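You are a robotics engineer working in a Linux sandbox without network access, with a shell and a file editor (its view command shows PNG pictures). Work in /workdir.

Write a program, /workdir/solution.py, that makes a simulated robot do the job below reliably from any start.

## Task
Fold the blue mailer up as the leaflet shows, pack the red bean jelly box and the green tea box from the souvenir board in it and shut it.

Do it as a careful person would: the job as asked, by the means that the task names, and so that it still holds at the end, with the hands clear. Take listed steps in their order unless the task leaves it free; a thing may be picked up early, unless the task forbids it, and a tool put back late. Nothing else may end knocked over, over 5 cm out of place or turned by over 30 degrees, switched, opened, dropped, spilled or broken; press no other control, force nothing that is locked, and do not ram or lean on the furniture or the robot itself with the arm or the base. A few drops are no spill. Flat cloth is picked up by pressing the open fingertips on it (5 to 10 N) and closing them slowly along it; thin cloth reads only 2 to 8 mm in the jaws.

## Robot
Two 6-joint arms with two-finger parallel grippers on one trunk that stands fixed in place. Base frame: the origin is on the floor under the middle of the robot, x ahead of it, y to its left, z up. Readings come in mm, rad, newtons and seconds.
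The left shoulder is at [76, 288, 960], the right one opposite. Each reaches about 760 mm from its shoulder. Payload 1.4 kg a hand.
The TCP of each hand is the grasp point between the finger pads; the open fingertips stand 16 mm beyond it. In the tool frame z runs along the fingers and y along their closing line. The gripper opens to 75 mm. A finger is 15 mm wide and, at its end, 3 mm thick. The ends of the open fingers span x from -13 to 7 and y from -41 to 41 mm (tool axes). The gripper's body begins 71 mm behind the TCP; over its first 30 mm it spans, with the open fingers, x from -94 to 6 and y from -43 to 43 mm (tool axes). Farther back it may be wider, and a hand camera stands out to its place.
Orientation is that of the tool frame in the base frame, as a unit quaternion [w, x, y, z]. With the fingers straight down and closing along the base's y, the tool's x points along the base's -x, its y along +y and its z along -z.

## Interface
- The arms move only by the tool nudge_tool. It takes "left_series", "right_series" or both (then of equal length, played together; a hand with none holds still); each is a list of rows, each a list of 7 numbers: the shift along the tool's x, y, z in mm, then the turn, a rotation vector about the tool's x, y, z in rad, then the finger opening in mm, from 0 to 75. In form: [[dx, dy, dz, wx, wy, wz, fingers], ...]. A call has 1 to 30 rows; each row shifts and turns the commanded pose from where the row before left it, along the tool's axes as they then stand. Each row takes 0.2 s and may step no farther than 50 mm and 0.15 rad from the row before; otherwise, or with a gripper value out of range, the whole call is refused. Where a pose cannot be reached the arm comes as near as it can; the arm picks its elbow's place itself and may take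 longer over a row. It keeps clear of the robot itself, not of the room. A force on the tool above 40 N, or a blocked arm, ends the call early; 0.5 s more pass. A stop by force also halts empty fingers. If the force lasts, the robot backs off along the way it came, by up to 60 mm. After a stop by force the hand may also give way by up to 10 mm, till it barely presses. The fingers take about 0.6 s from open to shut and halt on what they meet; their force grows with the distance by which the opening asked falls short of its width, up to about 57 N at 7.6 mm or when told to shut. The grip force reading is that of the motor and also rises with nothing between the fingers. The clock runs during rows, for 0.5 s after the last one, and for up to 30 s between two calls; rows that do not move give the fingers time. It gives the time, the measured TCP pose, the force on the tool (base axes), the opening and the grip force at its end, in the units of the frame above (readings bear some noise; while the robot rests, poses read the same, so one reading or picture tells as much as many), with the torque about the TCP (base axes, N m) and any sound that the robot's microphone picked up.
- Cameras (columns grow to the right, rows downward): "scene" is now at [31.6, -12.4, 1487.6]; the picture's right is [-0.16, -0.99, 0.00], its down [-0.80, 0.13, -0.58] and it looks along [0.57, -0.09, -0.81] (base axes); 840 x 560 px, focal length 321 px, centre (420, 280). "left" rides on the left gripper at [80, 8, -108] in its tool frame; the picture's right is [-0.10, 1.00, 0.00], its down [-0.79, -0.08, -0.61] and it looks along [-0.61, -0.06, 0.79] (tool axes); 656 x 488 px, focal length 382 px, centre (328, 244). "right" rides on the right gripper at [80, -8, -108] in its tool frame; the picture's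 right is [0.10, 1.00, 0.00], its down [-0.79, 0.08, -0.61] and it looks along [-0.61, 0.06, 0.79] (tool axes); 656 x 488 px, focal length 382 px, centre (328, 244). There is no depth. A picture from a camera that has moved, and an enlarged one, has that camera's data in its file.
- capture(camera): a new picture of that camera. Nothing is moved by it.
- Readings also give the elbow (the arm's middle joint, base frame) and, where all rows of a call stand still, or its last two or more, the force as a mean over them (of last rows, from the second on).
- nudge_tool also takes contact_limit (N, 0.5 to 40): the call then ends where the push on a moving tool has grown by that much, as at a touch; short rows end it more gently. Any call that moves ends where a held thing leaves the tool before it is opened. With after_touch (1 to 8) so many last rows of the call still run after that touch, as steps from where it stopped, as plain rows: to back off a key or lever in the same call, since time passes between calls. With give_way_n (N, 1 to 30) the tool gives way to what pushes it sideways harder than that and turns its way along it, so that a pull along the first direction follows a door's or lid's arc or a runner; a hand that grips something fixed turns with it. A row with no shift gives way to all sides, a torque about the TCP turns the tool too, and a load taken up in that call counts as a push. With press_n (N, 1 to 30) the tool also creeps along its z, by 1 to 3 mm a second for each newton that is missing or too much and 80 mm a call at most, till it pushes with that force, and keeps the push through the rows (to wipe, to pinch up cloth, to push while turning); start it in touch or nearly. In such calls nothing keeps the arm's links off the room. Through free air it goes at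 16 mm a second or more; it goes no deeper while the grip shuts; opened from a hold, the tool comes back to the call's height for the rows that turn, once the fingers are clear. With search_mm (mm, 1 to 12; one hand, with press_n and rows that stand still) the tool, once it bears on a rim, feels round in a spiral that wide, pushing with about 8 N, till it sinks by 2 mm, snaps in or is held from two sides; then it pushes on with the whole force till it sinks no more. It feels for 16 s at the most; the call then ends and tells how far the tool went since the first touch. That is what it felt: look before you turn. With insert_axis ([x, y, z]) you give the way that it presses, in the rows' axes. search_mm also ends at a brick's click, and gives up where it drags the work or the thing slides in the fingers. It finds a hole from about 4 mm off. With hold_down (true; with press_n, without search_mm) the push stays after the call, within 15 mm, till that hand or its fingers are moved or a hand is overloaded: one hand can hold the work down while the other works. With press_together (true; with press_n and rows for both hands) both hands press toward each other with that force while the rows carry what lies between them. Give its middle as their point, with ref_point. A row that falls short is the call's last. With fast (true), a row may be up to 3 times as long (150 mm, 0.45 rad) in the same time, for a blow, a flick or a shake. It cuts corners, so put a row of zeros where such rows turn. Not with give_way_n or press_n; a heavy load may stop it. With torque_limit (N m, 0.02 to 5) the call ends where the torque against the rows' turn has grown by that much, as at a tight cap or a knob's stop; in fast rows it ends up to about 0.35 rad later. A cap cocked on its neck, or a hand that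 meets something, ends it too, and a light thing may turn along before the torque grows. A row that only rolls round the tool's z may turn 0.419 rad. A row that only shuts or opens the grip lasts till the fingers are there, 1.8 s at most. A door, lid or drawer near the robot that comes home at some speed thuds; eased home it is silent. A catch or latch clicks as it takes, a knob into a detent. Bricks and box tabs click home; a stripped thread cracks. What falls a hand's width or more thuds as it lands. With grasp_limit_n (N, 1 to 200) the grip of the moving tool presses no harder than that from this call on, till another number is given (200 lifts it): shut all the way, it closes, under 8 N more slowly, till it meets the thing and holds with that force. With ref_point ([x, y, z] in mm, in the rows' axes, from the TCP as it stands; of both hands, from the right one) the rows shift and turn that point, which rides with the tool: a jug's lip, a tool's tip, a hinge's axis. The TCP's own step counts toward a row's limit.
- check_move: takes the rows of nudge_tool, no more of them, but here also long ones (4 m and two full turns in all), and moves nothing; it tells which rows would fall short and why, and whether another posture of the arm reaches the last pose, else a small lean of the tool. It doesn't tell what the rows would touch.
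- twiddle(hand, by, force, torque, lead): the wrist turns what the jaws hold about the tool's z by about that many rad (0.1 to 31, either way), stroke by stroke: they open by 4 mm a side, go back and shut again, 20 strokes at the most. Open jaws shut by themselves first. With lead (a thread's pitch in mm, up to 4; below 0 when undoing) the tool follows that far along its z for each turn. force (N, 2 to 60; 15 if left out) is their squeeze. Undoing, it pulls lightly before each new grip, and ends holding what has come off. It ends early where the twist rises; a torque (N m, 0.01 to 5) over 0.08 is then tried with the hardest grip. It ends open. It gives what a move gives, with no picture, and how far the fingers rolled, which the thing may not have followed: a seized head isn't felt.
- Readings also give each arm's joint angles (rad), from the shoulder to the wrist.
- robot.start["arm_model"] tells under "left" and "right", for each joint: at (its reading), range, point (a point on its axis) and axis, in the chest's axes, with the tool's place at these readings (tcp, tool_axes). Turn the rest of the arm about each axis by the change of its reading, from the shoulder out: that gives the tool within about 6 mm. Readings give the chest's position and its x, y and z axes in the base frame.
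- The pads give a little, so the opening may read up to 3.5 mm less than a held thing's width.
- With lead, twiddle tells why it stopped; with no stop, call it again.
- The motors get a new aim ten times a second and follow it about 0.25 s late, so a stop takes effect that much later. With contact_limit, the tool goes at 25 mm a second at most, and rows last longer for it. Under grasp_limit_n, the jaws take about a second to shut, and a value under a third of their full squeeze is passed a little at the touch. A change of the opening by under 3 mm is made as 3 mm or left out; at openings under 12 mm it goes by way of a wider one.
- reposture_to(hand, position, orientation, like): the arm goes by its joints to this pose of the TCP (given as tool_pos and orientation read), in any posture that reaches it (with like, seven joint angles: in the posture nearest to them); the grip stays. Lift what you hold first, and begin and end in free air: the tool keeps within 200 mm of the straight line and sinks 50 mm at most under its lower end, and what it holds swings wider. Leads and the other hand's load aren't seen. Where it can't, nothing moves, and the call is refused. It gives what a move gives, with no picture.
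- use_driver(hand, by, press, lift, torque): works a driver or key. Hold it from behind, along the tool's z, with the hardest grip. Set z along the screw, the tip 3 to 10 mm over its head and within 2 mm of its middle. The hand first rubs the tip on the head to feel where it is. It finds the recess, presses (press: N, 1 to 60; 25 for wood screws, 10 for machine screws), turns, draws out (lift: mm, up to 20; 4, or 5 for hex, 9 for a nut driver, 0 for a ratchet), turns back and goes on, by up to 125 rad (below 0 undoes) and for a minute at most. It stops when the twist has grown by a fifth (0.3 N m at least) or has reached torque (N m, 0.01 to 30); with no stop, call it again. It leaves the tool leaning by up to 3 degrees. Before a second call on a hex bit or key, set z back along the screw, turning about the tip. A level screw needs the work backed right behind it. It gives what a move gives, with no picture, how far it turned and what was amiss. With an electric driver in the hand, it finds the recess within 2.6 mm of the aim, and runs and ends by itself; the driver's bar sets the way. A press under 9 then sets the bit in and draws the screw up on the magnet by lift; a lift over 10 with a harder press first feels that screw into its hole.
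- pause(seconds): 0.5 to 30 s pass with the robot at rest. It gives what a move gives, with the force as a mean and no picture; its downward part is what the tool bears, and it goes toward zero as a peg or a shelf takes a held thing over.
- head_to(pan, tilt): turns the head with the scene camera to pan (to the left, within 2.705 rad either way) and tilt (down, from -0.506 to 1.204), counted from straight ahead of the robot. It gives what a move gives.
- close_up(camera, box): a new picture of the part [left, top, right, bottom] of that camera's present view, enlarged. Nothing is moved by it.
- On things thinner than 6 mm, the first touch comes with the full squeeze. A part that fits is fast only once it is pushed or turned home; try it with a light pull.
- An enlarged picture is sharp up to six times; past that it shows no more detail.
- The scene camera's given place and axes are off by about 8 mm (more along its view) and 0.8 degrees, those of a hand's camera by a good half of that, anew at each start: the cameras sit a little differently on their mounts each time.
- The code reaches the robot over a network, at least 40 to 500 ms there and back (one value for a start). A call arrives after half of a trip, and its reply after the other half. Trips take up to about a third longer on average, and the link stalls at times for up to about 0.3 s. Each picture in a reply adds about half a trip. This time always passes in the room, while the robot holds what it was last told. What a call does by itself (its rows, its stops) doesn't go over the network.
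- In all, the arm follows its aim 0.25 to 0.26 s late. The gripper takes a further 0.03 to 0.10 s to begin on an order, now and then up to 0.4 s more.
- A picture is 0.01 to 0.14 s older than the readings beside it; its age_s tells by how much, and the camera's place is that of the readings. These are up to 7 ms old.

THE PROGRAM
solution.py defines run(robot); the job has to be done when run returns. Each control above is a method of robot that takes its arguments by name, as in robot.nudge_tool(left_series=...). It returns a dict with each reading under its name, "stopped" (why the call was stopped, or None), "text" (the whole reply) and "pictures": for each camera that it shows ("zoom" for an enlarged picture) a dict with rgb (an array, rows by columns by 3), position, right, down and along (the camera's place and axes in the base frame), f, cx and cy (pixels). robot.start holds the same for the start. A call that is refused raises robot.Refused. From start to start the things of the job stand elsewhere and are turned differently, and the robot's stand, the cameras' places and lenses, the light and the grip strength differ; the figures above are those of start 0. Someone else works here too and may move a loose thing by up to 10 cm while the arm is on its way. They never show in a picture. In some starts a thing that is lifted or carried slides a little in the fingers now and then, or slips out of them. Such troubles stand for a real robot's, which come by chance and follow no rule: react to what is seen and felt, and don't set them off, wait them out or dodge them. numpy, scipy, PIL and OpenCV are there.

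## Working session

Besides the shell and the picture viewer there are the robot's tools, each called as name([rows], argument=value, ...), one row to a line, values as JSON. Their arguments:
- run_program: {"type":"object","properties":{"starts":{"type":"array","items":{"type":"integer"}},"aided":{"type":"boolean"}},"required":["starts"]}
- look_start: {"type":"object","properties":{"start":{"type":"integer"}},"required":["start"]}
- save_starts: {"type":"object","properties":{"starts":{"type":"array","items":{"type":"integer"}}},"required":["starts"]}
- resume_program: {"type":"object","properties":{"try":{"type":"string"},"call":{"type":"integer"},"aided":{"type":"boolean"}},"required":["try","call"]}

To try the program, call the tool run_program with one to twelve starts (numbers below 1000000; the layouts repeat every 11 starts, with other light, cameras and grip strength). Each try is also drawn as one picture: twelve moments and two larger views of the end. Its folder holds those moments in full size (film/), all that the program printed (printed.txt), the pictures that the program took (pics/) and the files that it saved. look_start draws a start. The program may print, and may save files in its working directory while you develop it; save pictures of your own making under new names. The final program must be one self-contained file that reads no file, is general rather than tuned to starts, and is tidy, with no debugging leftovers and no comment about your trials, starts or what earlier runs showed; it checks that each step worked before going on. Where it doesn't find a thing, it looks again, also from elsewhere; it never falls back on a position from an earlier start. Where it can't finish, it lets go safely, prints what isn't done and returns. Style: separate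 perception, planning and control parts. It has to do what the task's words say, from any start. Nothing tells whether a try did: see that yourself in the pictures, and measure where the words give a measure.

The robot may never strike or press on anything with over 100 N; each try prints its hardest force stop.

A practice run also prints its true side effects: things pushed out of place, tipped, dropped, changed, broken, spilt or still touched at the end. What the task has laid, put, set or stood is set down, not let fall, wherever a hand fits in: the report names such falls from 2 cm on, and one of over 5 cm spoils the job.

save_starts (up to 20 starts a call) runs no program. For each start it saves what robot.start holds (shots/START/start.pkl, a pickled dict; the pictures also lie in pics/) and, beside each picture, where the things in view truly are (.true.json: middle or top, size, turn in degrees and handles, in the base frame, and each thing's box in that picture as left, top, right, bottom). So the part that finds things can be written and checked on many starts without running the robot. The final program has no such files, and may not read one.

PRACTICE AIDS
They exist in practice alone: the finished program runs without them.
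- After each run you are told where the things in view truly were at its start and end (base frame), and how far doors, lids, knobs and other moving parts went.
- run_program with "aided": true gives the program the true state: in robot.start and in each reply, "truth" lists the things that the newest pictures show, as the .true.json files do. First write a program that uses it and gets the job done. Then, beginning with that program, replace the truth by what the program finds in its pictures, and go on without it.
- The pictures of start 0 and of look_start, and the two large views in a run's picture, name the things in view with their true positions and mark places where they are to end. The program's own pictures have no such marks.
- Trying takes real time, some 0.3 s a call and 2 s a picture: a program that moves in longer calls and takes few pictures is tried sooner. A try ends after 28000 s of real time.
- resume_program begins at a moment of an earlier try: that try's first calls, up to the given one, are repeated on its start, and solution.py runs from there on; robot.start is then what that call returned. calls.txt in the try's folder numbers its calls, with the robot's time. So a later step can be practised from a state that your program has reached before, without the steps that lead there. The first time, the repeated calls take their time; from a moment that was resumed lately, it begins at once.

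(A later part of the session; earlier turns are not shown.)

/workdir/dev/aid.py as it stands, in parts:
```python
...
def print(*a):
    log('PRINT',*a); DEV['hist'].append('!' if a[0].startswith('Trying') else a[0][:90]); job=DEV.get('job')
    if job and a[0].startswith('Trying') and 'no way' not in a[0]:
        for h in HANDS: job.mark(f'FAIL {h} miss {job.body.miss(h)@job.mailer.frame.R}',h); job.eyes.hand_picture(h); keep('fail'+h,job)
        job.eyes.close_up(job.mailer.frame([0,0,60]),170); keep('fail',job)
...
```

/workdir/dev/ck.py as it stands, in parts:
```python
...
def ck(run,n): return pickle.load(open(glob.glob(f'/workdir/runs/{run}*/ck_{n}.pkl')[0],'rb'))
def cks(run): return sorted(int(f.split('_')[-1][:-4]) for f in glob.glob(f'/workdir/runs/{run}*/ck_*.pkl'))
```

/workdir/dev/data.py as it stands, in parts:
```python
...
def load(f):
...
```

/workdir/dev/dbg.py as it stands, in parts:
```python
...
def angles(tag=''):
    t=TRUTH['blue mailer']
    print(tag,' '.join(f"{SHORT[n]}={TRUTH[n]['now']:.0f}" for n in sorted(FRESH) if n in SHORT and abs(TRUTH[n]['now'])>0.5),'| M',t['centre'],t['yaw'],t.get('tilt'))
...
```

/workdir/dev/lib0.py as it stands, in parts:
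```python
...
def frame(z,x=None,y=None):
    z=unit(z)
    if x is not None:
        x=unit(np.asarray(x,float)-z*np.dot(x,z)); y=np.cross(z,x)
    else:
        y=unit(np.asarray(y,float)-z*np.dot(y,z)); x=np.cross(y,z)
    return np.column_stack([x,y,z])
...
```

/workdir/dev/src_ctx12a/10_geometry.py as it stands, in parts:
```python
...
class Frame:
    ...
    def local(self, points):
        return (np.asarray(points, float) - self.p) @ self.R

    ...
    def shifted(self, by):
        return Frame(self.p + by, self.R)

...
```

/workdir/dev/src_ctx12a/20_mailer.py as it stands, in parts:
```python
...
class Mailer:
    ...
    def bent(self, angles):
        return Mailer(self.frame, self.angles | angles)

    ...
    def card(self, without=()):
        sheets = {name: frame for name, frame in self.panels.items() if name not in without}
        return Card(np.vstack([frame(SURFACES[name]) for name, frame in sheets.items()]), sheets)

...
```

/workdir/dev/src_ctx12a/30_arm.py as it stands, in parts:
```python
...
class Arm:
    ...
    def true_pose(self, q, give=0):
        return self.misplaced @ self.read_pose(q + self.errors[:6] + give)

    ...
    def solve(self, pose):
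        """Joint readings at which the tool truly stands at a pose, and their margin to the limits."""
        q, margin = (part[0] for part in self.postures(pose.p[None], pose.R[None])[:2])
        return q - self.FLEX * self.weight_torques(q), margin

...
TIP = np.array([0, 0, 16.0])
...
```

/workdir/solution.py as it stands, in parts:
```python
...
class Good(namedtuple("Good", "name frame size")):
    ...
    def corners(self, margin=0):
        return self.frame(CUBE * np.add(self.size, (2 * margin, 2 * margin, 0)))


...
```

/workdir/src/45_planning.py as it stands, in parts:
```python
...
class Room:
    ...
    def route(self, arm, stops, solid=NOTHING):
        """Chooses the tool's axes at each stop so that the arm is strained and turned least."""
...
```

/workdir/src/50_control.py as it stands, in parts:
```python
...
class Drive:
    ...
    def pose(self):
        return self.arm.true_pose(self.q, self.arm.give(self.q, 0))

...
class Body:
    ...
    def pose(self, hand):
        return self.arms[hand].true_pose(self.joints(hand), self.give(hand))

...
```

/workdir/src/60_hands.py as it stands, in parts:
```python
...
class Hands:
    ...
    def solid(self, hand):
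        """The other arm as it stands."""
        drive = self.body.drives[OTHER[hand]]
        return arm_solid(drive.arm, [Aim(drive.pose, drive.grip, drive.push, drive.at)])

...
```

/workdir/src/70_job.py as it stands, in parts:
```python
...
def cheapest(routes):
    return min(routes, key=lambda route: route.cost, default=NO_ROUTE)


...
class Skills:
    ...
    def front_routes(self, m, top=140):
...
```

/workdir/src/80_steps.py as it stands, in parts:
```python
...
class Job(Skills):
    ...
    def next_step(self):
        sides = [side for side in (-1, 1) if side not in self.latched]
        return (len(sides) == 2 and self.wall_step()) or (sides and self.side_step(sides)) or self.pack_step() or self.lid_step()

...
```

```bash
cd /workdir; cat dev/aid.py; cat dev/ck.py; cat dev/mk.sh; cat dev/e44.py; cat dev/tail.py
```

```text
# ---- dev helpers
import pickle, sys, os, types, time, glob, traceback
np.set_printoptions(precision=1, suppress=True, linewidth=200)
TRUTH={}; FRESH=[]; DEV=dict(G=Frame(),cap=2600,marks=True,hist=[],t0=time.time()); LAST={}
SHORT={'front wall':'front','back wall':'back','lid':'lid','tuck flap':'tuck'}
for w,s in (('left','L'),('right','R')):
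    SHORT.update({w+' front ear':'fear'+s,w+' back ear':'bear'+s,w+' outer wall':'outer'+s,w+' wall top':'top'+s,w+' inner wall':'inner'+s,w+' lid wing':'wing'+s})
_print=print
def log(*a):
    with open('log.txt','a') as f: _print(*a,file=f)
def print(*a):
    log('PRINT',*a); DEV['hist'].append('!' if a[0].startswith('Trying') else a[0][:90]); job=DEV.get('job')
    if job and a[0].startswith('Trying') and 'no way' not in a[0]:
        for h in HANDS: job.mark(f'FAIL {h} miss {job.body.miss(h)@job.mailer.frame.R}',h); job.eyes.hand_picture(h); keep('fail'+h,job)
        job.eyes.close_up(job.mailer.frame([0,0,60]),170); keep('fail',job)
class Halt(BaseException): pass
class Counted:
    def __init__(s,robot,n=0): s._r=robot; s.n=n; s.start=robot.start; s.Refused=robot.Refused; s.see(robot.start)
    def see(s,r):
        if r.get('truth'):
            FRESH[:]=[t['name'].replace('blue mailer ','') for t in r['truth']]
            for n,t in zip(FRESH,r['truth']): TRUTH[n]=t
        s.t=max([s.__dict__.get('t',0)]+[v for k,v in r.items() if k.startswith('time') and isinstance(v,float)])
        if s.n==2: log({k:str(v)[:30] for k,v in r.items() if 'left' not in k and 'right' not in k})
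    def __getattr__(s,k):
        f=getattr(s._r,k)
        def g(**kw):
            try: r=f(**kw)
            except s.Refused as e: log('  REFUSED',s.n,k,str(e)[:200]); raise
            s.n+=1; s.see(r)
            for key in r:
                if 'out of reach' in key: log('  SHORT',s.n,key,str(r[key])[:160])
            if r.get('heard'): log('  SOUND',s.n,r['heard'])
            if r.get('stopped'): log('  STOP',s.n,str(r['stopped'])[:90])
            return r
        return g
def which_start(): return int(os.getcwd().rsplit('start',1)[1].split('_')[0])
def yaw_of(F): return math.degrees(math.atan2(F.R[1,0],F.R[0,0]))
def truth_mailer():
    t=TRUTH['blue mailer']; M=Frame(np.array(t['centre'])-[0,0,1.5],turn(Z,t['yaw']))
    A=[(SHORT[n],TRUTH[n]) for n in FRESH if n in SHORT and PANELS[SHORT[n]].parent=='floor']
    if len(A)>1:
        a=np.array([PANELS[n].hinge for n,_ in A]+[(0,0)]); w=np.array([p['pivot'][:2] for _,p in A]+[t['centre'][:2]])
        za=(a-a.mean(0))@[1,1j]; zw=(w-w.mean(0))@[1,1j]; R=turn(Z,np.degrees(np.angle((zw*za.conj()).sum())))
        M=Frame([*(w.mean(0)-R[:2,:2]@a.mean(0)),M.p[2]],R)
    return Mailer(DEV['G']@M,{SHORT[n]:TRUTH[n]['now'] for n in TRUTH if n in SHORT})
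def true_good(n):
    t=TRUTH[n]; return Good(n,DEV['G']@Frame(np.array(t['centre'])-Z*t['size'][2]/2,turn(Z,t['yaw'])),t['size'])
def state(tag):
    t=TRUTH['blue mailer']; now={SHORT[n]:TRUTH[n]['now'] for n in FRESH if n in SHORT}
    now.update(x=t['centre'][0],y=t['centre'][1],yaw=t['yaw'],tilt=t.get('tilt',0))
    for n in GOODS:
        if n in TRUTH: now.update({n[0]+k:v for k,v in zip('xyzwt',[*TRUTH[n]['centre'],TRUTH[n]['yaw'],TRUTH[n].get('tilt',0)])})
    ch={k:v for k,v in now.items() if abs(v-LAST.get(k,0))>1.4}; LAST.update(ch)
    log(tag,' '.join(f"{k}={v:.0f}" for k,v in sorted(ch.items())))
def _mark(self,tag,hand=None,name=None,pic=False):
    b=self.body; r=b.robot
    if tag.startswith('STEP'):
        log(tag,f'#{r.n} t={r.t:.0f}'); w=tag[5:].split(':')[0].split(); DEV['hist'].append(w[0][:4]+'-'+(w[-1] if w[-1] not in('wall','box','flap','in','upright') else w[2][:5])); return
    if not hand: return log(' ',tag)
    tag=f"  {tag} #{r.n} {self.mailer.frame.local(b.pose(hand)(TIP)).round().astype(int)} g{b.opening(hand):.0f}/{b.reply[hand+'_grasp_force']:.0f} F{np.linalg.norm(b.reply[hand+'_force']):.0f},{np.linalg.norm(b.reply[OTHER[hand]+'_force']):.0f}"
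    if not (DEV['marks'] or 'FAIL' in tag) or not TRUTH: return log(tag)
    r.capture(camera=hand); seen=set(FRESH)
    if pic: self.eyes.close_up(self.mailer.frame([0,0,60]),170)
    elif name and not any(SHORT.get(n)==name for n in seen): r.capture(camera='scene')
    FRESH[:]=seen|set(FRESH)
    state(tag)
Skills.mark=_mark
_slide=Skills.slide
def _s(self,way):
    log(f'  SLIDE {way[-1].p[:2]} {yaw_of(way[-1]):.0f} via {way[9].p[:2].round()} {yaw_of(way[9]):.0f}'); DEV['hist'][-1]='~'; return _slide(self,way)
Skills.slide=_s
_pinit=Picture.__init__
def _pi(self,shot): _pinit(self,shot); DEV['pic']=(self,shot['rgb'])
Picture.__init__=_pi
def packed():
    pic,raw=DEV['pic']; return dict(p=pic.camera.p,R=pic.camera.R,f=pic.f,centre=pic.centre,hidden=cv2.imencode('.png',pic.hidden)[1],png=cv2.imencode('.png',raw)[1])
def flat(m): return (m.frame.p.copy(),m.frame.R,dict(m.angles))
def keep(kind,job,**more):
    n=job.body.robot.n
    pickle.dump(dict(pic=packed(),n=n,true=flat(truth_mailer()) if TRUTH else None,seen=flat(job.mailer),fresh=[SHORT.get(x,x) for x in FRESH],latched=set(job.latched),
        goods={g:(true_good(g).frame.p,true_good(g).frame.R,true_good(g).size) for g in GOODS if g in TRUTH},last=DEV['hist'][-1:],outline=job.room.outline)|more,open(f'{kind}_{n:04d}.pkl','wb'))
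def wrap(cls,name,after):
    f=getattr(cls,name)
    def g(self,*a): r=f(self,*a); after(self,r,*a); return r
    setattr(cls,name,g)
SAW={}
def _vm(self,r,likely,frame):
    m,share=r; keep('look',DEV['job'],guess=flat(likely[0].moved(frame)),seen=flat(m))
    now=dict(m.angles,x=m.frame.p[0],y=m.frame.p[1],yaw=yaw_of(m.frame)); ch={k:v for k,v in now.items() if abs(v-SAW.get(k,0))>2.5}; SAW.update(ch); err=''
    if TRUTH:
        T=truth_mailer(); e=np.r_[T.frame.local(m.frame.p)[:2],np.degrees(to_rotvec(m.frame.R@T.frame.R.T)[2]),[m.angles[n]-T.angles[n] for n in NAMES[1:]]]
        err=' '.join(f"{n}{v:+.0f}" for n,v in zip(['x','y','yaw']+NAMES[1:],e) if abs(v)>{'x':2.5,'y':2.5,'yaw':1,'top':15,'inn':15}.get(n[:3],6) and (n in('x','y','yaw') or n in [SHORT.get(x) for x in FRESH]))
    log(f'SAW #{self.body.robot.n} {share:.2f}',' '.join(f"{k}={v:.0f}" for k,v in sorted(ch.items())),'ERR '*bool(err)+err)
wrap(Eyes,'view_of_mailer',_vm)
def _fg(self,g,name,*a):
    keep('goods',DEV['job']); log('GOOD',name[:3],g and (g.frame.p[:2],round(yaw_of(g.frame)),g.size),'err',g and name in TRUTH and g.frame.p-true_good(name).frame.p)
wrap(Eyes,'find_good',_fg)
def _uh(self,r,hand,g): keep('under',DEV['job'],good=(g.name,g.frame.p,g.frame.R,g.size),ok=r)
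wrap(Eyes,'is_under_hand',_uh)
wrap(Job,'look',lambda self,r:checkpoint(self))
def _mod():
    m=types.ModuleType(__name__); m.__dict__.update(globals()); sys.modules['<run_path>']=m
def checkpoint(job):
    _mod(); r=job.body.robot; job.body.robot=None; job.body.reply={k:v for k,v in job.body.reply.items() if k!='pictures'}; rgb=job.eyes.whole.rgb; job.eyes.whole.rgb=None
    pickle.dump((job,TRUTH,DEV['G']),open(f'ck_{r.n}.pkl','wb')); job.body.robot=r; job.eyes.whole.rgb=rgb
    if r.t>DEV['cap']: raise Halt
def resume(robot,run,n):
    _mod(); job,T,DEV['G']=pickle.load(open(glob.glob(f'/workdir/runs/{run}*/ck_{n}.pkl')[0],'rb')); job.body.robot=Counted(robot,n); DEV['job']=job
    if robot.start.get('truth'): TRUTH.update(T|TRUTH)
    return job
_ready=get_ready
def get_ready(eyes,hands):
    M=truth_mailer().frame if TRUTH else None
    job=DEV['job']=_ready(eyes,hands)
    if M:
        M2=truth_mailer().frame; DEV['G']=job.mailer.frame@M2.inverse(); log('READY',job.mailer.frame.p-M2.p,M2.p-M.p,round(yaw_of(DEV['G']),2),eyes.body.robot.t)
    return job
_main=run
def run(robot): _main(Counted(robot))
exec(open('/workdir/dev/data.py').read())
m_=types.ModuleType('<run_path>'); m_.__dict__.update(globals()); sys.modules['<run_path>']=m_
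def ck(run,n): return pickle.load(open(glob.glob(f'/workdir/runs/{run}*/ck_{n}.pkl')[0],'rb'))
def cks(run): return sorted(int(f.split('_')[-1][:-4]) for f in glob.glob(f'/workdir/runs/{run}*/ck_*.pkl'))
#!/bin/bash
cd /workdir; cat src/[1-8]*.py dev/aid.py "$@" dev/tail.py > solution.py; python -m py_compile solution.py
TRIES=5
DEV['marks']=False

_run=run
def run(robot):
    try: _run(robot); _print('DONE',end=' ')
    except BaseException as e:
        _print('EXC',repr(e)[:200],[(f.name,f.lineno) for f in traceback.extract_tb(e.__traceback__)][2:])
    _print(' '.join(DEV['hist']),f'cpu {time.process_time():.0f} wall {time.time()-DEV["t0"]:.0f}')
```

```bash
cd /workdir; for s in 43 37 41 36; do echo "=== $s"; awk '/STEP pack/{f=1} /STEP fold in the lid/{f=0} f' runs/085_start$s/log.txt | cut -c1-200 | grep -v FAIL | head -42; done; grep -h "left the tool" runs/08[2-5]_*/log.txt | cut -c1-50 | awk '{print $6}' | sort | uniq -c | sort -rn | head -20
```

```text
=== 43
STEP pack the red bean jelly box: right 2.7 2.7 #538 t=1191
  above #543 [223 208  54] g75/0 F5,3
  gripped #549 [198 213  26] g34/4 F12,3
  STOP 552 stopped in row 23 (right hand): the held thing left the tool; the commanded pose is now th
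  carried #556 [ 29  10 103] g0/43 F12,1
PRINT Trying to pack the red bean jelly box: the box is not in the fingers as it should be
SAW #572 0.85  
GOOD red (array([396.1, 105. ]), 6, array([84.8, 33.8, 21. ])) err [-2.3 -0.3  0.5]
GOOD gre (array([569.2, -37.4]), 11, array([75.6, 43.1, 21. ])) err [-0.8  0.3  0. ]
STEP pack the green tea box: right 4.0 4.0 #579 t=1252
  above #581 [164 194  62] g75/0 F10,5
  gripped #587 [164 195  18] g44/9 F6,4
  carried #594 [-28   9 106] g43/6 F16,5
  over #596 [-27   7  43] g43/6 F9,5
  down #597 [-31   8  14] g43/6 F6,5
  off #598 [-30   8  92] g53/0 F7,5
SAW #603 0.82 lid=1 
GOOD gre (array([406.6, 177.2]), -7, array([77.7, 43. , 21. ])) err [-0.9 -0.2  0. ]
=== 37
STEP pack the red bean jelly box: right 1.6 1.6 #489 t=956
  above #494 [407  11  63] g75/0 F1,2
  gripped #498 [406   6  14] g33/6 F4,2
  carried #504 [ 28   9 101] g33/6 F3,3
  over #507 [29  8 38] g33/7 F3,2
  down #508 [30  6  9] g33/7 F5,3
  off #509 [27 11 96] g43/0 F6,3
SAW #514 0.66 y=105 yaw=-84 
GOOD red (array([430.7,  64.3]), 3, array([84.6, 33.7, 21. ])) err [-1.4 -0.   0. ]
GOOD gre (array([ 502. , -397.3]), 29, array([68.9, 39.3, 20.5])) err [0.5 0.6 0. ]
STEP pack the green tea box: right 3.3 3.3 #521 t=1002
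  above #523 [510  19  58] g75/0 F4,2
  gripped #527 [508  18  12] g38/6 F2,3
  STOP 528 stopped in row 6 (right hand): the held thing left the tool; the commanded pose is now the
PRINT Trying to pack the green tea box: the box is not in the fingers as it should be
SAW #544 0.68  
GOOD gre (array([ 497.4, -397.2]), 32, array([68.9, 39.3, 20.5])) err [-0.2  0.7  0. ]
STEP pack the green tea box: right 3.3 3.3 #548 t=1034
  above #553 [511  15  59] g75/0 F2,2
  gripped #559 [508  16  15] g39/4 F2,2
  carried #566 [-29  -1 104] g39/4 F5,3
  over #568 [-29  -3  41] g39/3 F5,2
  down #569 [-29  -4  11] g39/4 F8,3
  off #570 [-30  -1  93] g49/0 F3,2
SAW #575 0.63  
GOOD gre (array([423. , 133.3]), 5, array([75.8, 39.7, 21. ])) err [-5.3 -0.9  0. ]
=== 41
STEP pack the red bean jelly box: left 3.6 3.6 #555 t=1082
  above #562 [350  10  60] g75/0 F1,4
PRINT Trying to pack the red bean jelly box: the box is not where it was seen
SAW #579 0.82  
GOOD red (array([ 450.8, -143.5]), 83, array([89.1, 35. , 21. ])) err [ 1.4  0.4 -0.5]
GOOD gre (array([ 548.5, -155.9]), 83, array([68.5, 37.3, 20. ])) err [2.  0.4 0. ]
STEP pack the red bean jelly box: left 3.6 3.6 #587 t=1115
  above #593 [348   9  55] g75/0 F10,2
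  gripped #597 [352   9  16] g37/5 F3,2
  STOP 599 stopped (left hand): the held thing left the tool; the commanded pose is now the measured 
  carried #603 [-28   7 103] g0/18 F3,1
PRINT Trying to pack the red bean jelly box: the box is not in the fingers as it should be
SAW #618 0.84  
GOOD red (array([ 451. , -140.9]), 84, array([88.9, 35. , 21. ])) err [ 1.6  0.1 -0.5]
GOOD gre (array([ 548.5, -156. ]), 83, array([68.4, 37.3, 20. ])) err [2.  0.4 0. ]
STEP pack the red bean jelly box: left 3.6 3.6 #626 t=1159
  above #632 [347   9  60] g75/0 F5,3
  gripped #636 [349  10  16] g38/4 F6,2
  carried #641 [-29   7 104] g36/7 F5,3
  over #644 [-28   8  43] g36/7 F4,2
  down #645 [-27   9  16] g36/7 F7,2
  off #646 [-24  14  99] g46/0 F4,2
SAW #650 0.82 x=431 yaw=-85 
GOOD red (array([433.5, 230.4]), 2, array([84.8, 35.3, 21. ])) err [ 2.4  0.5 -0.5]
GOOD gre (array([ 548.4, -155.9]), 83, array([68.4, 37.3, 20. ])) err [1.9 0.4 0. ]
STEP pack the green tea box: right 11.9 11.9 #657 t=1202
  SLIDE [450. 120.] -69 via [440. 162.] -77
  taken #665 [ 58 -56  46] g3/50 F3,2
  there #667 [159 -29  46] g3/50 F14,2
SAW #674 0.74 x=449 y=120 yaw=-68 
GOOD gre (array([ 548.4, -156. ]), 83, array([68.5, 37.4, 20. ])) err [1.9 0.4 0. ]
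STEP pack the green tea box: right 2.3 2.3 #678 t=1234
  above #680 [289  -6  59] g75/0 F6,4
  gripped #684 [286  -7  12] g38/6 F2,5
  carried #688 [ 29  10 102] g38/6 F9,4
  over #689 [29  8 42] g38/6 F5,4
  down #690 [30  6  7] g38/6 F5,3
  off #691 [30 10 91] g48/0 F3,4
SAW #697 0.74  
GOOD gre (array([456.2,  90.3]), 21, array([75.7, 40.2, 21. ])) err [-3.8 -0.8  0. ]
=== 36
STEP pack the red bean jelly box: right 1.6 1.6 #462 t=1090
  above #465 [435  59  60] g75/0 F2,2
  gripped #470 [435  60  15] g35/6 F2,2
  carried #475 [ 30  10 101] g35/6 F6,2
  over #477 [29  7 41] g35/7 F2,2
  down #478 [31  6 10] g35/6 F5,2
  off #479 [27 12 95] g45/0 F3,1
SAW #484 0.75  
GOOD red (array([433.7,  63.4]), -3, array([84.7, 35.5, 21. ])) err [2.7 0.2 0.5]
GOOD gre (array([ 517.5, -425.5]), 34, array([75.2, 41.2, 20.9])) err [ 0.7 -0.7  0.5]
STEP pack the green tea box: right 2.5 2.5 #491 t=1148
  above #496 [516 103  59] g75/0 F6,2
  gripped #502 [517 109  15] g42/7 F4,2
  carried #509 [-28  -3 101] g42/7 F9,2
  down #516 [519 101   9] g42/8 F4,2
  off #517 [519 107  93] g52/0 F5,2
PRINT Trying to pack the green tea box: the right hand is held up
SAW #533 0.68 lid=56 wingL=-9 wingR=-10 x=418 y=89 yaw=-90 
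GOOD gre (array([ 511.8, -429. ]), 33, array([75.2, 41.1, 20.8])) err [ 1.  -1.1  0.5]
STEP pack the green tea box: left inf inf #537 t=1234
PRINT Trying to pack the green tea box: no way was found to pack the green tea box
SAW #547 0.73  
GOOD gre (array([ 511.8, -429. ]), 33, array([75.2, 41.1, 20.8])) err [ 1.  -1.2  0.5]
STEP pack the green tea box: left inf inf #551 t=1254
PRINT Trying to pack the green tea box: no way was found to pack the green tea box
SAW #561 0.73  
GOOD gre (array([ 511.8, -429. ]), 33, array([75.2, 41.1, 20.8])) err [ 1.  -1.2  0.5]
STEP pack the green tea box: left inf inf #565 t=1273
PRINT Trying to pack the green tea box: no way was found to pack the green tea box
SAW #575 0.73  
GOOD gre (array([ 511.8, -429. ]), 33, array([75.2, 41.1, 20.8])) err [ 1.  -1.2  0.5]
STEP pack the green tea box: left inf inf #579 t=1293
PRINT Trying to pack the green tea box: no way was found to pack the green tea box
SAW #589 0.73  
GOOD gre (array([ 511.8, -429. ]), 33, array([75.2, 41.1, 20.8])) err [ 1.  -1.2  0.5]
PRINT Gave up (could not pack the green tea box): the green tea box is not packed, the lid is not shut.
      6 2
      5 1
      2 the
      1 6
      1 4
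      1 3
      1 25
      1 23
```

```bash
cd /workdir; python - <<'E'
import json,glob
f=glob.glob('shots/0/pics/*scene*.true.json')[0]
for t in json.load(open(f)) if isinstance(json.load(open(f)),list) else json.load(open(f))['things']:
    if 'mailer' not in t['name']: print(t)
E
```

```text
{'name': 'red bean jelly box', 'centre': [491.0, -261.0, 760.0], 'size': [83.0, 33.0, 21.0], 'yaw': -116.0, 'tilt': 0, 'foot_top_z': [749.0, 770.0], 'box': [468, 277, 501, 298]}
{'name': 'green tea box', 'centre': [579.0, -303.0, 759.0], 'size': [76.0, 42.0, 20.0], 'yaw': -116.0, 'tilt': 0, 'foot_top_z': [749.0, 769.0], 'box': [476, 251, 505, 272]}
```

```bash
cd /workdir; ls runs/085_start35 | grep -v -E "^(look|goods|ck|under|fail)" ; sed -n '580,586p' runs/085_start35/calls.txt | cut -c1-300; cat runs/085_start35/printed.txt | tail -5 | cut -c1-600
```

```text
calls.txt
film
film.png
log.txt
pics
printed.txt
solution.py
580 1047.7 s nudge_tool
581 1050.3 s nudge_tool
582 1052.0 s nudge_tool
583 1058.4 s nudge_tool
584 1059.6 s nudge_tool
585 1060.4 s nudge_tool
586 1061.2 s nudge_tool
DONE rais-front ~ rais-tuck lift-lid ~ fold-the fold-the ~ fold-bearL ~ fold-bearR fold-fearL fold-fearR rais-L set-back roll-L rais-R roll-R pack-red pack-green ! fold-wingL fold-wingR bend-tuck tuck-lid shut-lid The mailer is folded up, packed and shut. cpu 111 wall 2392
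```

```bash
cd /workdir; cat src/20_mailer.py; sed -n 1,60p src/30_arm.py; cat dev/mockall.sh; cat dev/mock.py
```

```text
# ---------------------------------------------------------------------------
# The mailer's cut. Its frame: origin on the table under the middle of the
# floor panel, y towards the lid. Side +1 is the right one (x > 0).
# ---------------------------------------------------------------------------
CARD = 3.0
SPRING = 13.0
RAISED = 14.0
HANDLES = {"front": 0, "tuck": 6, "wingL": 14, "wingR": 14, "fearL": 20, "fearR": 20}        # with what each costs to raise
SIDES = (1, -1)
SUFFIX = {1: "R", -1: "L"}
Panel = namedtuple("Panel", "parent hinge outward outline")
Card = namedtuple("Card", "points sheets")          # the mailer as an obstacle: points on it, and its panels' frames


def _cut():
    def mirrored(points):
        return [(-x, y) for x, y in points][::-1]

    corner = [(56 + 22 * math.cos(a), 269 + 22 * math.sin(a)) for a in np.linspace(0, math.pi / 2, 5)]
    notch = [(-11 * math.cos(a), -122 + 11 * math.sin(a)) for a in np.linspace(0, math.pi, 7)]
    ear = [(90.5, 60), (139, 60), (142.7, 64), (142.7, 104), (118, 118), (90.5, 120)]
    wing = [(83, 125), (93, 127), (103, 131.5), (113, 139.5), (124, 151.5), (138.4, 171), (138.4, 206), (83, 225.5)]
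    cut = {
        "floor": Panel(None, (0, 0), (0, 1), [(-93.4, -56.5), (93.4, -56.5), (93.4, 56.5), (-93.4, 56.5)]),
        "front": Panel("floor", (0, -56.5), (0, -1), [(-90.5, -122), *notch, (90.5, -122), (90.5, -56.5), (-90.5, -56.5)]),
        "back": Panel("floor", (0, 56.5), (0, 1), [(-90.5, 56.5), (90.5, 56.5), (90.5, 122), (-90.5, 122)]),
        "lid": Panel("back", (0, 121.5), (0, 1), [(-83, 122), (83, 122), (83, 232.3), (-83, 232.3)]),
        "tuck": Panel("lid", (0, 231), (0, 1), [(-78, 232.3), (78, 232.3), *corner, *mirrored(corner)]),
    }
    for side in SIDES:
        s = SUFFIX[side]
        for name, parent, (x, y), outline in (
                ("fear", "front", (89.7, -84), [(x, -y) for x, y in ear][::-1]),
                ("bear", "back", (89.7, 84), ear),
                ("outer", "floor", (93.4, 0), [(93.4, -58), (159, -58), (159, 58), (93.4, 58)]),
                ("top", "outer" + s, (158.2, 0), [(159, -54.2), (164.9, -54), (164.9, 54), (159, 54.2)]),
                ("inner", "top" + s, (164.9, 0), [(164.9, -54), (228.5, -51.2), (228.5, 51.2), (164.9, 54)]),
                ("wing", "lid", (82, 188), wing)):
            cut[name + s] = Panel(parent, (side * x, y), (side, 0), outline if side > 0 else mirrored(outline))
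    return cut


PANELS = _cut()
NAMES = list(PANELS)
OUTLINES = {name: np.c_[panel.outline, np.zeros(len(panel.outline))] for name, panel in PANELS.items()}
LENGTH = {name: max(np.subtract(panel.outline, panel.hinge) @ panel.outward) for name, panel in PANELS.items()}
SLOTS = [[(side * 86.4 + dx, y + dy) for dx, dy in ((-2.3, -12), (-2.3, 12), (2.3, 12), (2.3, -12))]
         for side in SIDES for y in (30, -30)]


def inside(outline, points):
    a = np.asarray(outline, float)[:, None]
    b = np.roll(a, -1, 0)
    x, y = points[None, :, 0], points[None, :, 1]
    crossing = (b[..., 0] - a[..., 0]) * (y - a[..., 1]) / (b[..., 1] - a[..., 1] + 1e-12) + a[..., 0]
    return (((a[..., 1] > y) != (b[..., 1] > y)) & (x < crossing)).sum(0) % 2 == 1


def _edge_samples(step=5.0):
    """Rows of: panel, x, y, outward normal x, y, whether another panel joins there."""
    rows = []
    for k, (name, panel) in enumerate(PANELS.items()):
        for ring in [panel.outline] + (SLOTS if name == "floor" else []):
            for a, b in zip(np.array(ring), np.roll(ring, -1, 0)):
                count = max(1, round(np.linalg.norm(b - a) / step))
                normal = unit([b[1] - a[1], a[0] - b[0]])
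                points = a + np.outer((np.arange(count) + 0.5) / count, b - a)
                joined = np.any([inside(p.outline, points + 0.8 * normal) for p in PANELS.values()], 0)
                rows += [(k, *p, *normal, j and ring is panel.outline) for p, j in zip(points, joined)]
    return np.array(rows)


EDGES = _edge_samples()


def _surface_samples(step=14.0):
    samples = {}
    for k, (name, panel) in enumerate(PANELS.items()):
        low, high = np.min(panel.outline, 0), np.max(panel.outline, 0)
        grid = np.mgrid[low[0] + step:high[0] - 5:step, low[1] + step:high[1] - 5:step].reshape(2, -1).T
        points = np.vstack([grid[inside(panel.outline, grid)], EDGES[EDGES[:, 0] == k, 1:3][::2]])
        samples[name] = np.c_[points, np.zeros(len(points))]
    return samples


SURFACES = _surface_samples()


def rest_angle(top):
    """Where a crease comes to rest after it has been bent this far."""
    return 0.6 * (top - 13)


def strength(name):
    """The moment (N mm) under which a crease gives way; it has bent by SPRING degrees by then."""
    return 1.1 * np.ptp(np.array(PANELS[name].outline) @ np.abs(PANELS[name].outward[::-1]))


class Mailer:
    """The mailer as it stands: its frame and the angle of each crease (0 is flat)."""

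    def __init__(self, frame, angles=None):
        self.frame = frame
        self.angles = {name: 0.0 for name in NAMES[1:]} | (angles or {})
        self.panels = {"floor": frame @ Frame([0, 0, CARD / 2])}      # a panel's own z is 0 inside the card
        for name in NAMES[1:]:
            parent, hinge, outward, _ = PANELS[name]
            R = turn([outward[1], -outward[0], 0], self.angles[name])
            self.panels[name] = self.panels[parent] @ Frame().turned(R, np.array([*hinge, 0]))

    def bent(self, angles):
        return Mailer(self.frame, self.angles | angles)

    def loaded(self, name, point, force):
        """The shape while a force on a panel strains the free creases that carry it."""
        angles = {}
        while (name := PANELS[name].parent) != "floor":
            crease = self.crease(name)
            if name == "lid" or self.angles["outerL"] < 80 and self.angles["outerR"] < 80:
                angles[name] = self.angles[name] + SPRING * cross(point - crease.p, force) @ crease.R[:, 0] / strength(name)
        return self.bent(angles)

    def moved(self, frame):
        return Mailer(frame, self.angles)

    def handles(self):
        """The flaps that stand up far enough from a flat panel to be pinched."""
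        return [name for name in HANDLES if self.angles[name] > RAISED and self.crease(name).R[2, 2] > 0.99]

    def outlines(self):
        return [frame(OUTLINES[name]) for name, frame in self.panels.items()]

    def screens(self, eye, point):
        """The outlines of the panels whose planes pass between an eye and a point."""
        return [frame(OUTLINES[name]) for name, frame in self.panels.items() if frame.local(eye)[2] * frame.local(point)[2] < 0]

    def card(self, without=()):
        sheets = {name: frame for name, frame in self.panels.items() if name not in without}
        return Card(np.vstack([frame(SURFACES[name]) for name, frame in sheets.items()]), sheets)

    def crease(self, name):
        """A crease's frame: its panel turns about x, and lies along y while it is flat."""
        parent, hinge, outward, _ = PANELS[name]
        return self.panels[parent] @ Frame([*hinge, 0], axes_from(Z, y=np.array([*outward, 0.0])))

    def around(self, name, along, radius, angle, under=0.0):
        """The point at a radius and angle from a crease, `along` it, and `under` a panel standing at that angle."""
        return self.crease(name)(np.multiply.outer(along, X) + turn(X, angle) @ [0, radius, -under])


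# ---------------------------------------------------------------------------
# Arm model
# ---------------------------------------------------------------------------
class Arm:
    """Kinematics of one arm, as read and as it truly stands.

    Joints: azimuth, shoulder, elbow, wrist pitch, wrist yaw, roll (rad).
    """

    LINKS = (20.0, 264.0, 252.3, 73.9)
    FOREARM_BEND = -0.2401
    WRIST_TO_TCP = np.array([44.1, 0, 166.3])
    LOW = np.array([-2.5, -1.53, 0.27, -1.53, -1.53, -2.05])
    HIGH = np.array([2.5, 2.05, 3.05, 1.53, 1.53, 2.05])
    STIFFNESS = np.array([80, 80, 80, 30, 15, 15.0])               # N m / rad
    FRICTION = np.radians([0.22, 0.72, 0.6, 0.42, 0.44, 0.4])      # how far a joint trails its command
    BACKLASH = np.radians([0.14, 0.02, 0.01, 0.02, 0.02, 0.08])
    FLEX = np.radians([0, 0.06, 0.05, 0.45, 0.7, 0])               # per N m of weight
    # Spread of the errors: joint zeros, foot shift, foot tilt, camera shift, camera turn.
    ERROR_SPREAD = np.r_[np.radians([1, 1.5, 1.5, 3, 2, 2]), 8, 5, 5, np.radians([0.6, 0.8]),
                         5, 4, 6, np.radians([0.4, 0.4, 0.3])]
    # Balls that cover the links, as blends of shoulder, elbow, knuckle, wrist and wrist motor.
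    BALLS = np.maximum(0, 1 - np.abs(np.r_[0.3, 0.55, 0.8, np.linspace(1, 2, 6), 2.5, 3, 3.5, 4][:, None] - np.arange(5)))
    UPPER_ARM = slice(0, 4)
    LOWER_ARM = slice(5, None)
    BALL_RADIUS = 35.0

    def __init__(self, hand):
        self.hand = hand
        self.side = 1 if hand == "left" else -1
        self.foot = np.array([60.0, 300 * self.side, 960])
        self.set_errors(np.zeros(len(self.ERROR_SPREAD)))

    def set_errors(self, errors):
        self.errors = errors
        self.misplaced = Frame().turned(from_rotvec([errors[9], errors[10], 0]), self.foot).shifted(errors[6:9])

    def joints(self, reply):
        j, s = reply[self.hand + "_joint angles"], self.side
        return np.array([-s * j[0], j[1], j[3], j[4], s * (j[5] - math.pi / 2), -s * j[6]])

    def chain(self, q):
        """The tool's frame, and a point on each joint's axis with that axis."""
        out = np.array([math.cos(q[0]), math.sin(q[0]), 0])
        across = np.array([-out[1], out[0], 0])

        def way(angle):
            return math.cos(angle) * Z + math.sin(angle) * out

        pitch = q[1] + q[2] + q[3]
        shoulder = self.foot + self.LINKS[0] * out
        elbow = shoulder + self.LINKS[1] * way(q[1])
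        knuckle = elbow + self.LINKS[2] * way(q[1] + q[2] + self.FOREARM_BEND)
        wrist = knuckle + self.LINKS[3] * way(pitch)
        normal = way(pitch - math.pi / 2)
        z = way(pitch) * math.cos(q[4]) + across * math.sin(q[4])
        x = -normal * math.cos(q[5]) - cross(z, normal) * math.sin(q[5])
        R = np.column_stack([x, cross(z, x), z])
        return (Frame(wrist + R @ self.WRIST_TO_TCP, R), np.array([self.foot, shoulder, elbow, knuckle, wrist, wrist]),
                np.array([Z, across, across, across, normal, z]))
cd /workdir; (OMP_NUM_THREADS=1 python dev/mock.py 0 1 2 3 4 5 > /tmp/m0.txt 2>&1 &  OMP_NUM_THREADS=1 python dev/mock.py 6 7 8 9 10 > /tmp/m1.txt 2>&1; wait); cat /tmp/m0.txt /tmp/m1.txt | cut -c1-700
# kinematic dry run of the whole job: python dev/mock.py start...
import sys,os,time,glob,json,pickle,traceback
ARGS=sys.argv[1:]
for f in sorted(glob.glob('/workdir/src/[1-8]*.py'))+['/workdir/dev/aid.py']: exec(compile(open(f).read(),f,'exec'))
os.chdir('/workdir/tmp'); print=_print
class Mock:
    class Refused(Exception): pass
    def __init__(s,n):
        s.start=pickle.load(open(f'/workdir/shots/{n}/start.pkl','rb')); s.r=dict(s.start); s.arms={h:Arm(h) for h in HANDS}; s.t=0; s.n=0
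        for t in json.load(open(f'/workdir/shots/{n}/pics/000_scene.true.json'))['things']: TRUTH[t['name'].replace('blue mailer ','')]=t
    def nudge_tool(s,**k):
        s.n+=1; s.t+=0.7+0.2*max(len(k.get(h+'_series',[])) for h in HANDS); s.r=dict(s.r,stopped=None)
        for h,a in s.arms.items():
            P=a.read_pose(a.joints(s.r)); assert len(k.get(h+'_series',[]))<=30
            for r in k.get(h+'_series',[]):
                assert np.linalg.norm(r[:3])<=50 and np.linalg.norm(r[3:6])<=.15 and 0<=r[6]<=75,r
                P=P@Frame(r[:3],from_rotvec(r[3:6])); q,m,_=a.postures(P.p[None],P.R[None]); q=q[0]; z=a.side
                if m[0]<-0.02: print('  MOCK beyond limit',h,s.n,m,q)
                s.r[h+'_joint angles']=[-z*q[0],q[1],0,q[2],q[3],z*q[4]+math.pi/2,-z*q[5]]; s.r[h+'_grip_width']=max(r[6],2)
        return s.r
    def capture(s,**k): return s.r
    def pause(s,seconds): s.t+=seconds; return s.r
def begin(robot):
    _mod(); job,T,G=pickle.load(open(min(glob.glob(f'/workdir/runs/083_start{22+int(n)}/ck_*.pkl'),key=lambda f:int(f.split('_')[-1][:-4])),'rb')); TRUTH.clear(); TRUTH.update(T); DEV['G']=G
    b=Body(robot); j=Job(Eyes(b),Hands(b,job.room),Mailer(job.mailer.frame)); j.loose=job.loose; return j
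def mark(s,tag,*a,**k):
    if tag.startswith('STEP'):
        w,c=tag[5:].split(':'); w=w.split(); c=c.split(); float(c[2])>6 and print(f"{w[0][:3]}-{w[-1][:5]}:{c[0][0]}{float(c[1]):.0f}"+(f'+{float(c[2])-float(c[1]):.0f}' if float(c[2])>float(c[1])+1 else ''),end=' ',flush=True)
Skills.mark=mark; Job.look=lambda s:s.clear(); Job.look_for_goods=lambda s:0; Eyes.is_under_hand=lambda *a:True; Skills.check_held=lambda *a:0
def board_gap(m,way):
    t=TRUTH['souvenir board']; B=DEV['G']@Frame(t.get('top',t.get('centre')),turn(Z,t['yaw'])); c=m.frame.local(m.card().points); c=c[c[:,2]<20]
    return min((np.abs(B.local(f(c))[:,:2])-np.array(t['size'][:2])/2).max(1).min() for f in way)
def _s(s,w): g=w[-1]; print(f'({g.p[0]:.0f},{g.p[1]:.0f},{yaw_of(g):.0f}|{board_gap(s.mailer,w):.0f})',end=' '); return _slide(s,w)
Skills.slide=_s
_pack=Skills.pack
def _p(s,route,good,x): _pack(s,route,good,x); s.packed[good.name]=s.loose.pop(good.name)._replace(frame=Frame(x,turn(Z,90))).corners()
Skills.pack=_p
Body.clicked=property(lambda s:True,lambda s,v:None); Body.miss=lambda s,h:np.zeros(3); TRIES=5
for n in ARGS:
    r=Mock(int(n)); t=time.time(); print('start',n,end=' ')
    try: begin(r).work(); print('ok',end=' ')
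    except Exception as e: print('EXC',repr(e)[:200],[(f.name,f.lineno) for f in traceback.extract_tb(e.__traceback__)][1:])
    print(f'{r.n} calls {r.t:.0f}s cpu {time.time()-t:.0f}')
```

```bash
cd /workdir; cat > /tmp/c1.py <<'E'
exec(open('/workdir/dev/ck.py').read())
print=_print if '_print' in globals() else print
np.set_printoptions(precision=0,suppress=True,linewidth=200)
for run,n in (('085_start35',572),('085_start43',538),('085_start36',491)):
    n=max(k for k in cks(run) if k<=n); job,T,G=ck(run,n); m=job.mailer
    step=job.next_step(); route=cheapest(step.planner(m,*step.arguments)); good=step.arguments[0]
    print(run,n,step.what,route.hand,round(route.cost,1),m.frame.p,{k:round(v) for k,v in m.angles.items() if k in('lid','tuck','wingL','wingR','back')},step.arguments[1])
    arm=job.body.arms[route.hand]; A=route.aims
    for a in A: print('   ',m.frame.local(a.pose(TIP)),(100*m.frame.R.T@a.pose.R[:,2]),(100*m.frame.R.T@a.pose.R[:,0]),np.degrees(arm.solve(a.pose)[0]))
    box=A[1].pose.local(good.corners()); s=A[2].pose.shifted(Z*30)
    way=[s]+job.room.way(arm,s,A[3].pose,0,m.card(),job.hands.solid(route.hand)); tree=cKDTree(m.card().points)
    for a,b in zip(way,way[1:]):
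        for q in np.linspace(arm.solve(a)[0],arm.solve(b)[0],9):
            P=arm.true_pose(q); print(m.frame.local(P(TIP)),round(tree.query(P(box))[0].min()),end=' | ')
        print()
E
OMP_NUM_THREADS=1 python /tmp/c1.py
```

```text
085_start35 572 pack the green tea box right 4.0 [401. 120. 745.] {'back': 89, 'lid': 1, 'tuck': 2, 'wingR': 1, 'wingL': -1} (np.float64(31.957647353604525), 4, 3.0)
    [262. 186.  62.] [ 18.  57. -80.] [ -1. -81. -58.] [ 23.  39.  92.  18. -26.  26.]
    [262. 186.  17.] [ 18.  57. -80.] [ -1. -81. -58.] [ 23.  45.  95.  10. -26.  26.]
    [262. 186.  47.] [ 18.  57. -80.] [ -1. -81. -58.] [ 23.  41.  93.  15. -26.  26.]
    [ 31.   8. 104.] [ 11.  59. -80.] [  8. -81. -58.] [ 59.  51.  60.  56. -36.  58.]
    [31.  8. 44.] [ 11.  59. -80.] [  8. -81. -58.] [ 59.  54.  67.  45. -36.  58.]
    [31.  8. 14.] [ 11.  59. -80.] [  8. -81. -58.] [ 59.  57.  69.  40. -36.  58.]
    [31.  8. 14.] [ 11.  59. -80.] [  8. -81. -58.] [ 59.  57.  69.  40. -36.  58.]
    [31.  8. 94.] [ 11.  59. -80.] [  8. -81. -58.] [ 59.  51.  61.  54. -36.  58.]
[260. 190.  84.] 135 | [248. 189. 102.] 124 | [237. 186. 120.] 115 | [226. 183. 139.] 105 | [216. 178. 158.] 96 | [206. 173. 177.] 89 | [197. 166. 196.] 84 | [189. 159. 215.] 84 | [182. 150. 234.] 89 | 
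[182. 150. 234.] 89 | [152. 141. 246.] 68 | [122. 130. 258.] 47 | [ 94. 117. 270.] 38 | [ 67. 102. 283.] 23 | [ 41.  85. 297.] 35 | [ 18.  67. 311.] 54 | [ -4.  48. 325.] 72 | [-23.  27. 339.] 81 | 
[-23.  27. 339.] 81 | [-23.  27. 309.] 52 | [-22.  26. 279.] 25 | [-18.  25. 249.] 4 | [-12.  23. 220.] 4 | [ -5.  20. 191.] 5 | [  5.  17. 164.] 4 | [ 16.  14. 137.] 7 | [ 28.   9. 111.] 13 | 
085_start43 538 pack the red bean jelly box right 2.7 [399. 148. 750.] {'back': 89, 'lid': 2, 'tuck': 7, 'wingR': 0, 'wingL': -2} (29, 4, 3.0)
    [216. 210.  60.] [-15.  57. -81.] [ 20. -78. -59.] [23. 48. 79. 18. -8. 12.]
    [216. 210.  15.] [-15.  57. -81.] [ 20. -78. -59.] [23. 52. 82. 10. -8. 12.]
    [216. 210.  45.] [-15.  57. -81.] [ 20. -78. -59.] [23. 49. 80. 15. -8. 12.]
    [ 29.   9. 102.] [  0.  59. -81.] [ -0. -81. -59.] [ 57.  51.  60.  51. -31.  58.]
    [29.  9. 42.] [  0.  59. -81.] [ -0. -81. -59.] [ 57.  55.  67.  40. -31.  59.]
    [29.  9. 12.] [  0.  59. -81.] [ -0. -81. -59.] [ 57.  58.  69.  35. -31.  59.]
    [29.  9. 12.] [  0.  59. -81.] [ -0. -81. -59.] [ 57.  58.  69.  35. -31.  59.]
    [29.  9. 92.] [  0.  59. -81.] [ -0. -81. -59.] [ 57.  51.  61.  49. -31.  58.]
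[214. 214.  84.] 132 | [208. 213.  97.] 127 | [202. 212. 110.] 123 | [197. 211. 124.] 119 | [191. 209. 138.] 115 | [186. 206. 151.] 111 | [182. 203. 165.] 107 | [177. 200. 179.] 104 | [173. 196. 192.] 102 | 
[173. 196. 192.] 102 | [150. 175. 211.] 86 | [128. 153. 230.] 73 | [109. 129. 250.] 46 | [ 92. 104. 271.] 29 | [ 78.  77. 292.] 40 | [ 66.  49. 315.] 68 | [ 57.  21. 338.] 100 | [ 51.  -7. 361.] 134 | 
[ 51.  -7. 361.] 134 | [ 41.  -2. 330.] 101 | [ 34.   2. 299.] 67 | [ 28.   6. 267.] 34 | [ 24.   9. 236.] 3 | [ 22.  11. 204.] 4 | [ 22.  12. 172.] 7 | [ 23.  12. 141.] 9 | [ 26.  11. 110.] 10 | 
085_start36 491 pack the green tea box right 2.5 [433.  94. 741.] {'back': 89, 'lid': 2, 'tuck': 6, 'wingR': 0, 'wingL': 1} (np.float64(-29.0), 4, 3.0)
    [518. 105.  59.] [-30.  40. -87.] [ 52. -69. -50.] [-23.  39.  92.  35.  25. -49.]
    [518. 105.  14.] [-30.  40. -87.] [ 52. -69. -50.] [-23.  44.  94.  27.  25. -49.]
    [518. 105.  44.] [-30.  40. -87.] [ 52. -69. -50.] [-23.  41.  93.  32.  25. -49.]
    [-29.  -2. 101.] [  0.  50. -87.] [ -0. -87. -50.] [ 52.  60.  43.  63. -23.  56.]
    [-29.  -2.  41.] [  0.  50. -87.] [ -0. -87. -50.] [ 52.  62.  52.  51. -23.  56.]
    [-29.  -2.  11.] [  0.  50. -87.] [ -0. -87. -50.] [ 53.  64.  54.  47. -23.  56.]
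    [-29.  -2.  11.] [  0.  50. -87.] [ -0. -87. -50.] [ 53.  64.  54.  47. -23.  56.]
    [-29.  -2.  91.] [  0.  50. -87.] [ -0. -87. -50.] [ 52.  60.  45.  61. -23.  56.]
[519. 109.  80.] 347 | [456. 144. 117.] 299 | [385. 167. 157.] 249 | [308. 176. 199.] 188 | [228. 170. 245.] 143 | [149. 149. 292.] 110 | [ 75. 113. 341.] 97 | [ 10.  63. 392.] 134 | [-44.   1. 443.] 185 | 
[-44.   1. 443.] 185 | [-53.  10. 401.] 143 | [-59.  15. 360.] 102 | [-61.  18. 319.] 63 | [-60.  18. 280.] 27 | [-55.  16. 243.] 14 | [-48.  13. 209.] 7 | [-38.   9. 179.] 3 | [-27.   4. 153.] 7 | 
[-27.   4. 153.] 7 | [-28.   4. 148.] 8 | [-29.   4. 142.] 8 | [-30.   3. 137.] 9 | [-30.   3. 132.] 10 | [-31.   2. 126.] 11 | [-31.   1. 121.] 12 | [-31.   0. 115.] 12 | [-32.  -0. 110.] 14 | 
```

```bash
cd /workdir; grep -v FAIL runs/085_start40/log.txt | cut -c1-170 | sed -n '2,34p'; cat > /tmp/c2.py <<'E'
exec(open('/workdir/dev/ck.py').read())
np.set_printoptions(precision=0,suppress=True,linewidth=200)
run='085_start40'; print(cks(run))
job,T,G=ck(run,158); m=job.mailer
print(m.frame.p,{k:round(v) for k,v in m.angles.items() if abs(v)>2})
for ch in ({},{'fearL':25},{'fearL':15},{'fearL':0},{'front':25},{'front':35}):
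    print(ch,[(r.hand[0],round(r.cost,1),len(r.aims)) for r in job.front_routes(m.bent(ch))])
E
OMP_NUM_THREADS=1 python /tmp/c2.py
```

```text
READY [0.9 3.2 4.5] [-0.2  0.   0. ] 0.16 95.9
GOOD red (array([405.7, -80.3]), 68, array([81.8, 33.8, 20.8])) err [ 0.5  0.7 -1. ]
GOOD gre (array([ 492.9, -115.6]), 68, array([75.9, 41. , 20.8])) err [ 0.6  0.2 -1. ]
SAW #65 0.84 x=492 y=363 yaw=-76 
STEP raise the flap fearL: left 0.0 0.0 #65 t=96
  grip #78 [-114  -88   -2] g58/15 F24,4
  roll #79 [-103  -86   19] g52/0 F19,5
SAW #84 0.86 fearL=22 
STEP raise the flap front: left inf inf #84 t=132
  SLIDE [435. 180.] -28 via [464. 271.] -52
  taken #93 [-111  -78   24] g2/60 F6,4
  there #94 [ 161 -215   35] g2/60 F8,4
SAW #100 0.89 fearL=35 fearR=-3 front=3 x=447 y=177 yaw=-26 
STEP raise the flap front: left 0.0 0.0 #100 t=162
  grip #111 [ 27 -86  -4] g69/8 F24,4
  roll #112 [ 30 -75  20] g64/3 F22,4
SAW #118 0.89 front=21 
STEP raise the flap tuck: left 0.9 0.9 #118 t=197
  grip #129 [-45 256  -5] g66/9 F25,4
  roll #130 [-47 246  18] g60/0 F24,4
SAW #135 0.88 tuck=20 
STEP lift the lid: left 5.0 5.0 #135 t=232
  drift [445.7 176.2 744. ]
  STOP 143 stopped in row 2 (left hand): the held thing left the tool; the commanded pose is now the 
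  taken #145 [  7 252  42] g3/10 F10,14
  half #146 [  5 168 203] g3/7 F10,14
  up #147 [  5 -90 163] g3/11 F8,13
  held #149 [  5 -90 163] g3/10 F6,12
SAW #158 0.94 back=73 fearR=0 tuck=7 
STEP fold up the front wall: left inf inf #158 t=296
PRINT Trying to fold up the front wall: no way was found to fold up the front wall
SAW #168 0.95  
STEP fold up the front wall: left inf inf #168 t=315
[65, 84, 100, 118, 135, 158, 168, 178, 188, 198, 208]
[447. 179. 744.] {'front': 19, 'back': 73, 'tuck': 7, 'fearL': 35}
{} [('l', inf, 110), ('r', inf, 6), ('l', inf, 107), ('r', inf, 5), ('l', inf, 110), ('r', inf, 5), ('l', inf, 107), ('r', inf, 5), ('l', inf, 110), ('r', inf, 5), ('l', inf, 107), ('r', inf, 4)]
{'fearL': 25} [('l', inf, 110), ('r', inf, 6), ('l', inf, 107), ('r', inf, 5), ('l', inf, 110), ('r', inf, 5), ('l', inf, 107), ('r', inf, 5), ('l', inf, 110), ('r', inf, 5), ('l', inf, 107), ('r', inf, 4)]
{'fearL': 15} [('l', inf, 110), ('r', inf, 6), ('l', inf, 107), ('r', inf, 5), ('l', inf, 110), ('r', inf, 5), ('l', inf, 107), ('r', inf, 5), ('l', inf, 110), ('r', inf, 5), ('l', inf, 107), ('r', inf, 4)]
{'fearL': 0} [('l', inf, 110), ('r', inf, 6), ('l', inf, 107), ('r', inf, 5), ('l', inf, 110), ('r', inf, 5), ('l', inf, 107), ('r', inf, 5), ('l', inf, 110), ('r', inf, 5), ('l', inf, 107), ('r', inf, 4)]
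{'front': 25} [('l', inf, 110), ('r', inf, 6), ('l', inf, 107), ('r', inf, 5), ('l', inf, 110), ('r', inf, 5), ('l', inf, 107), ('r', inf, 5), ('l', inf, 110), ('r', inf, 5), ('l', inf, 107), ('r', inf, 4)]
{'front': 35} [('l', inf, 110), ('r', inf, 6), ('l', inf, 107), ('r', inf, 5), ('l', inf, 110), ('r', inf, 5), ('l', inf, 107), ('r', inf, 5), ('l', inf, 110), ('r', inf, 5), ('l', inf, 107), ('r', inf, 4)]
```

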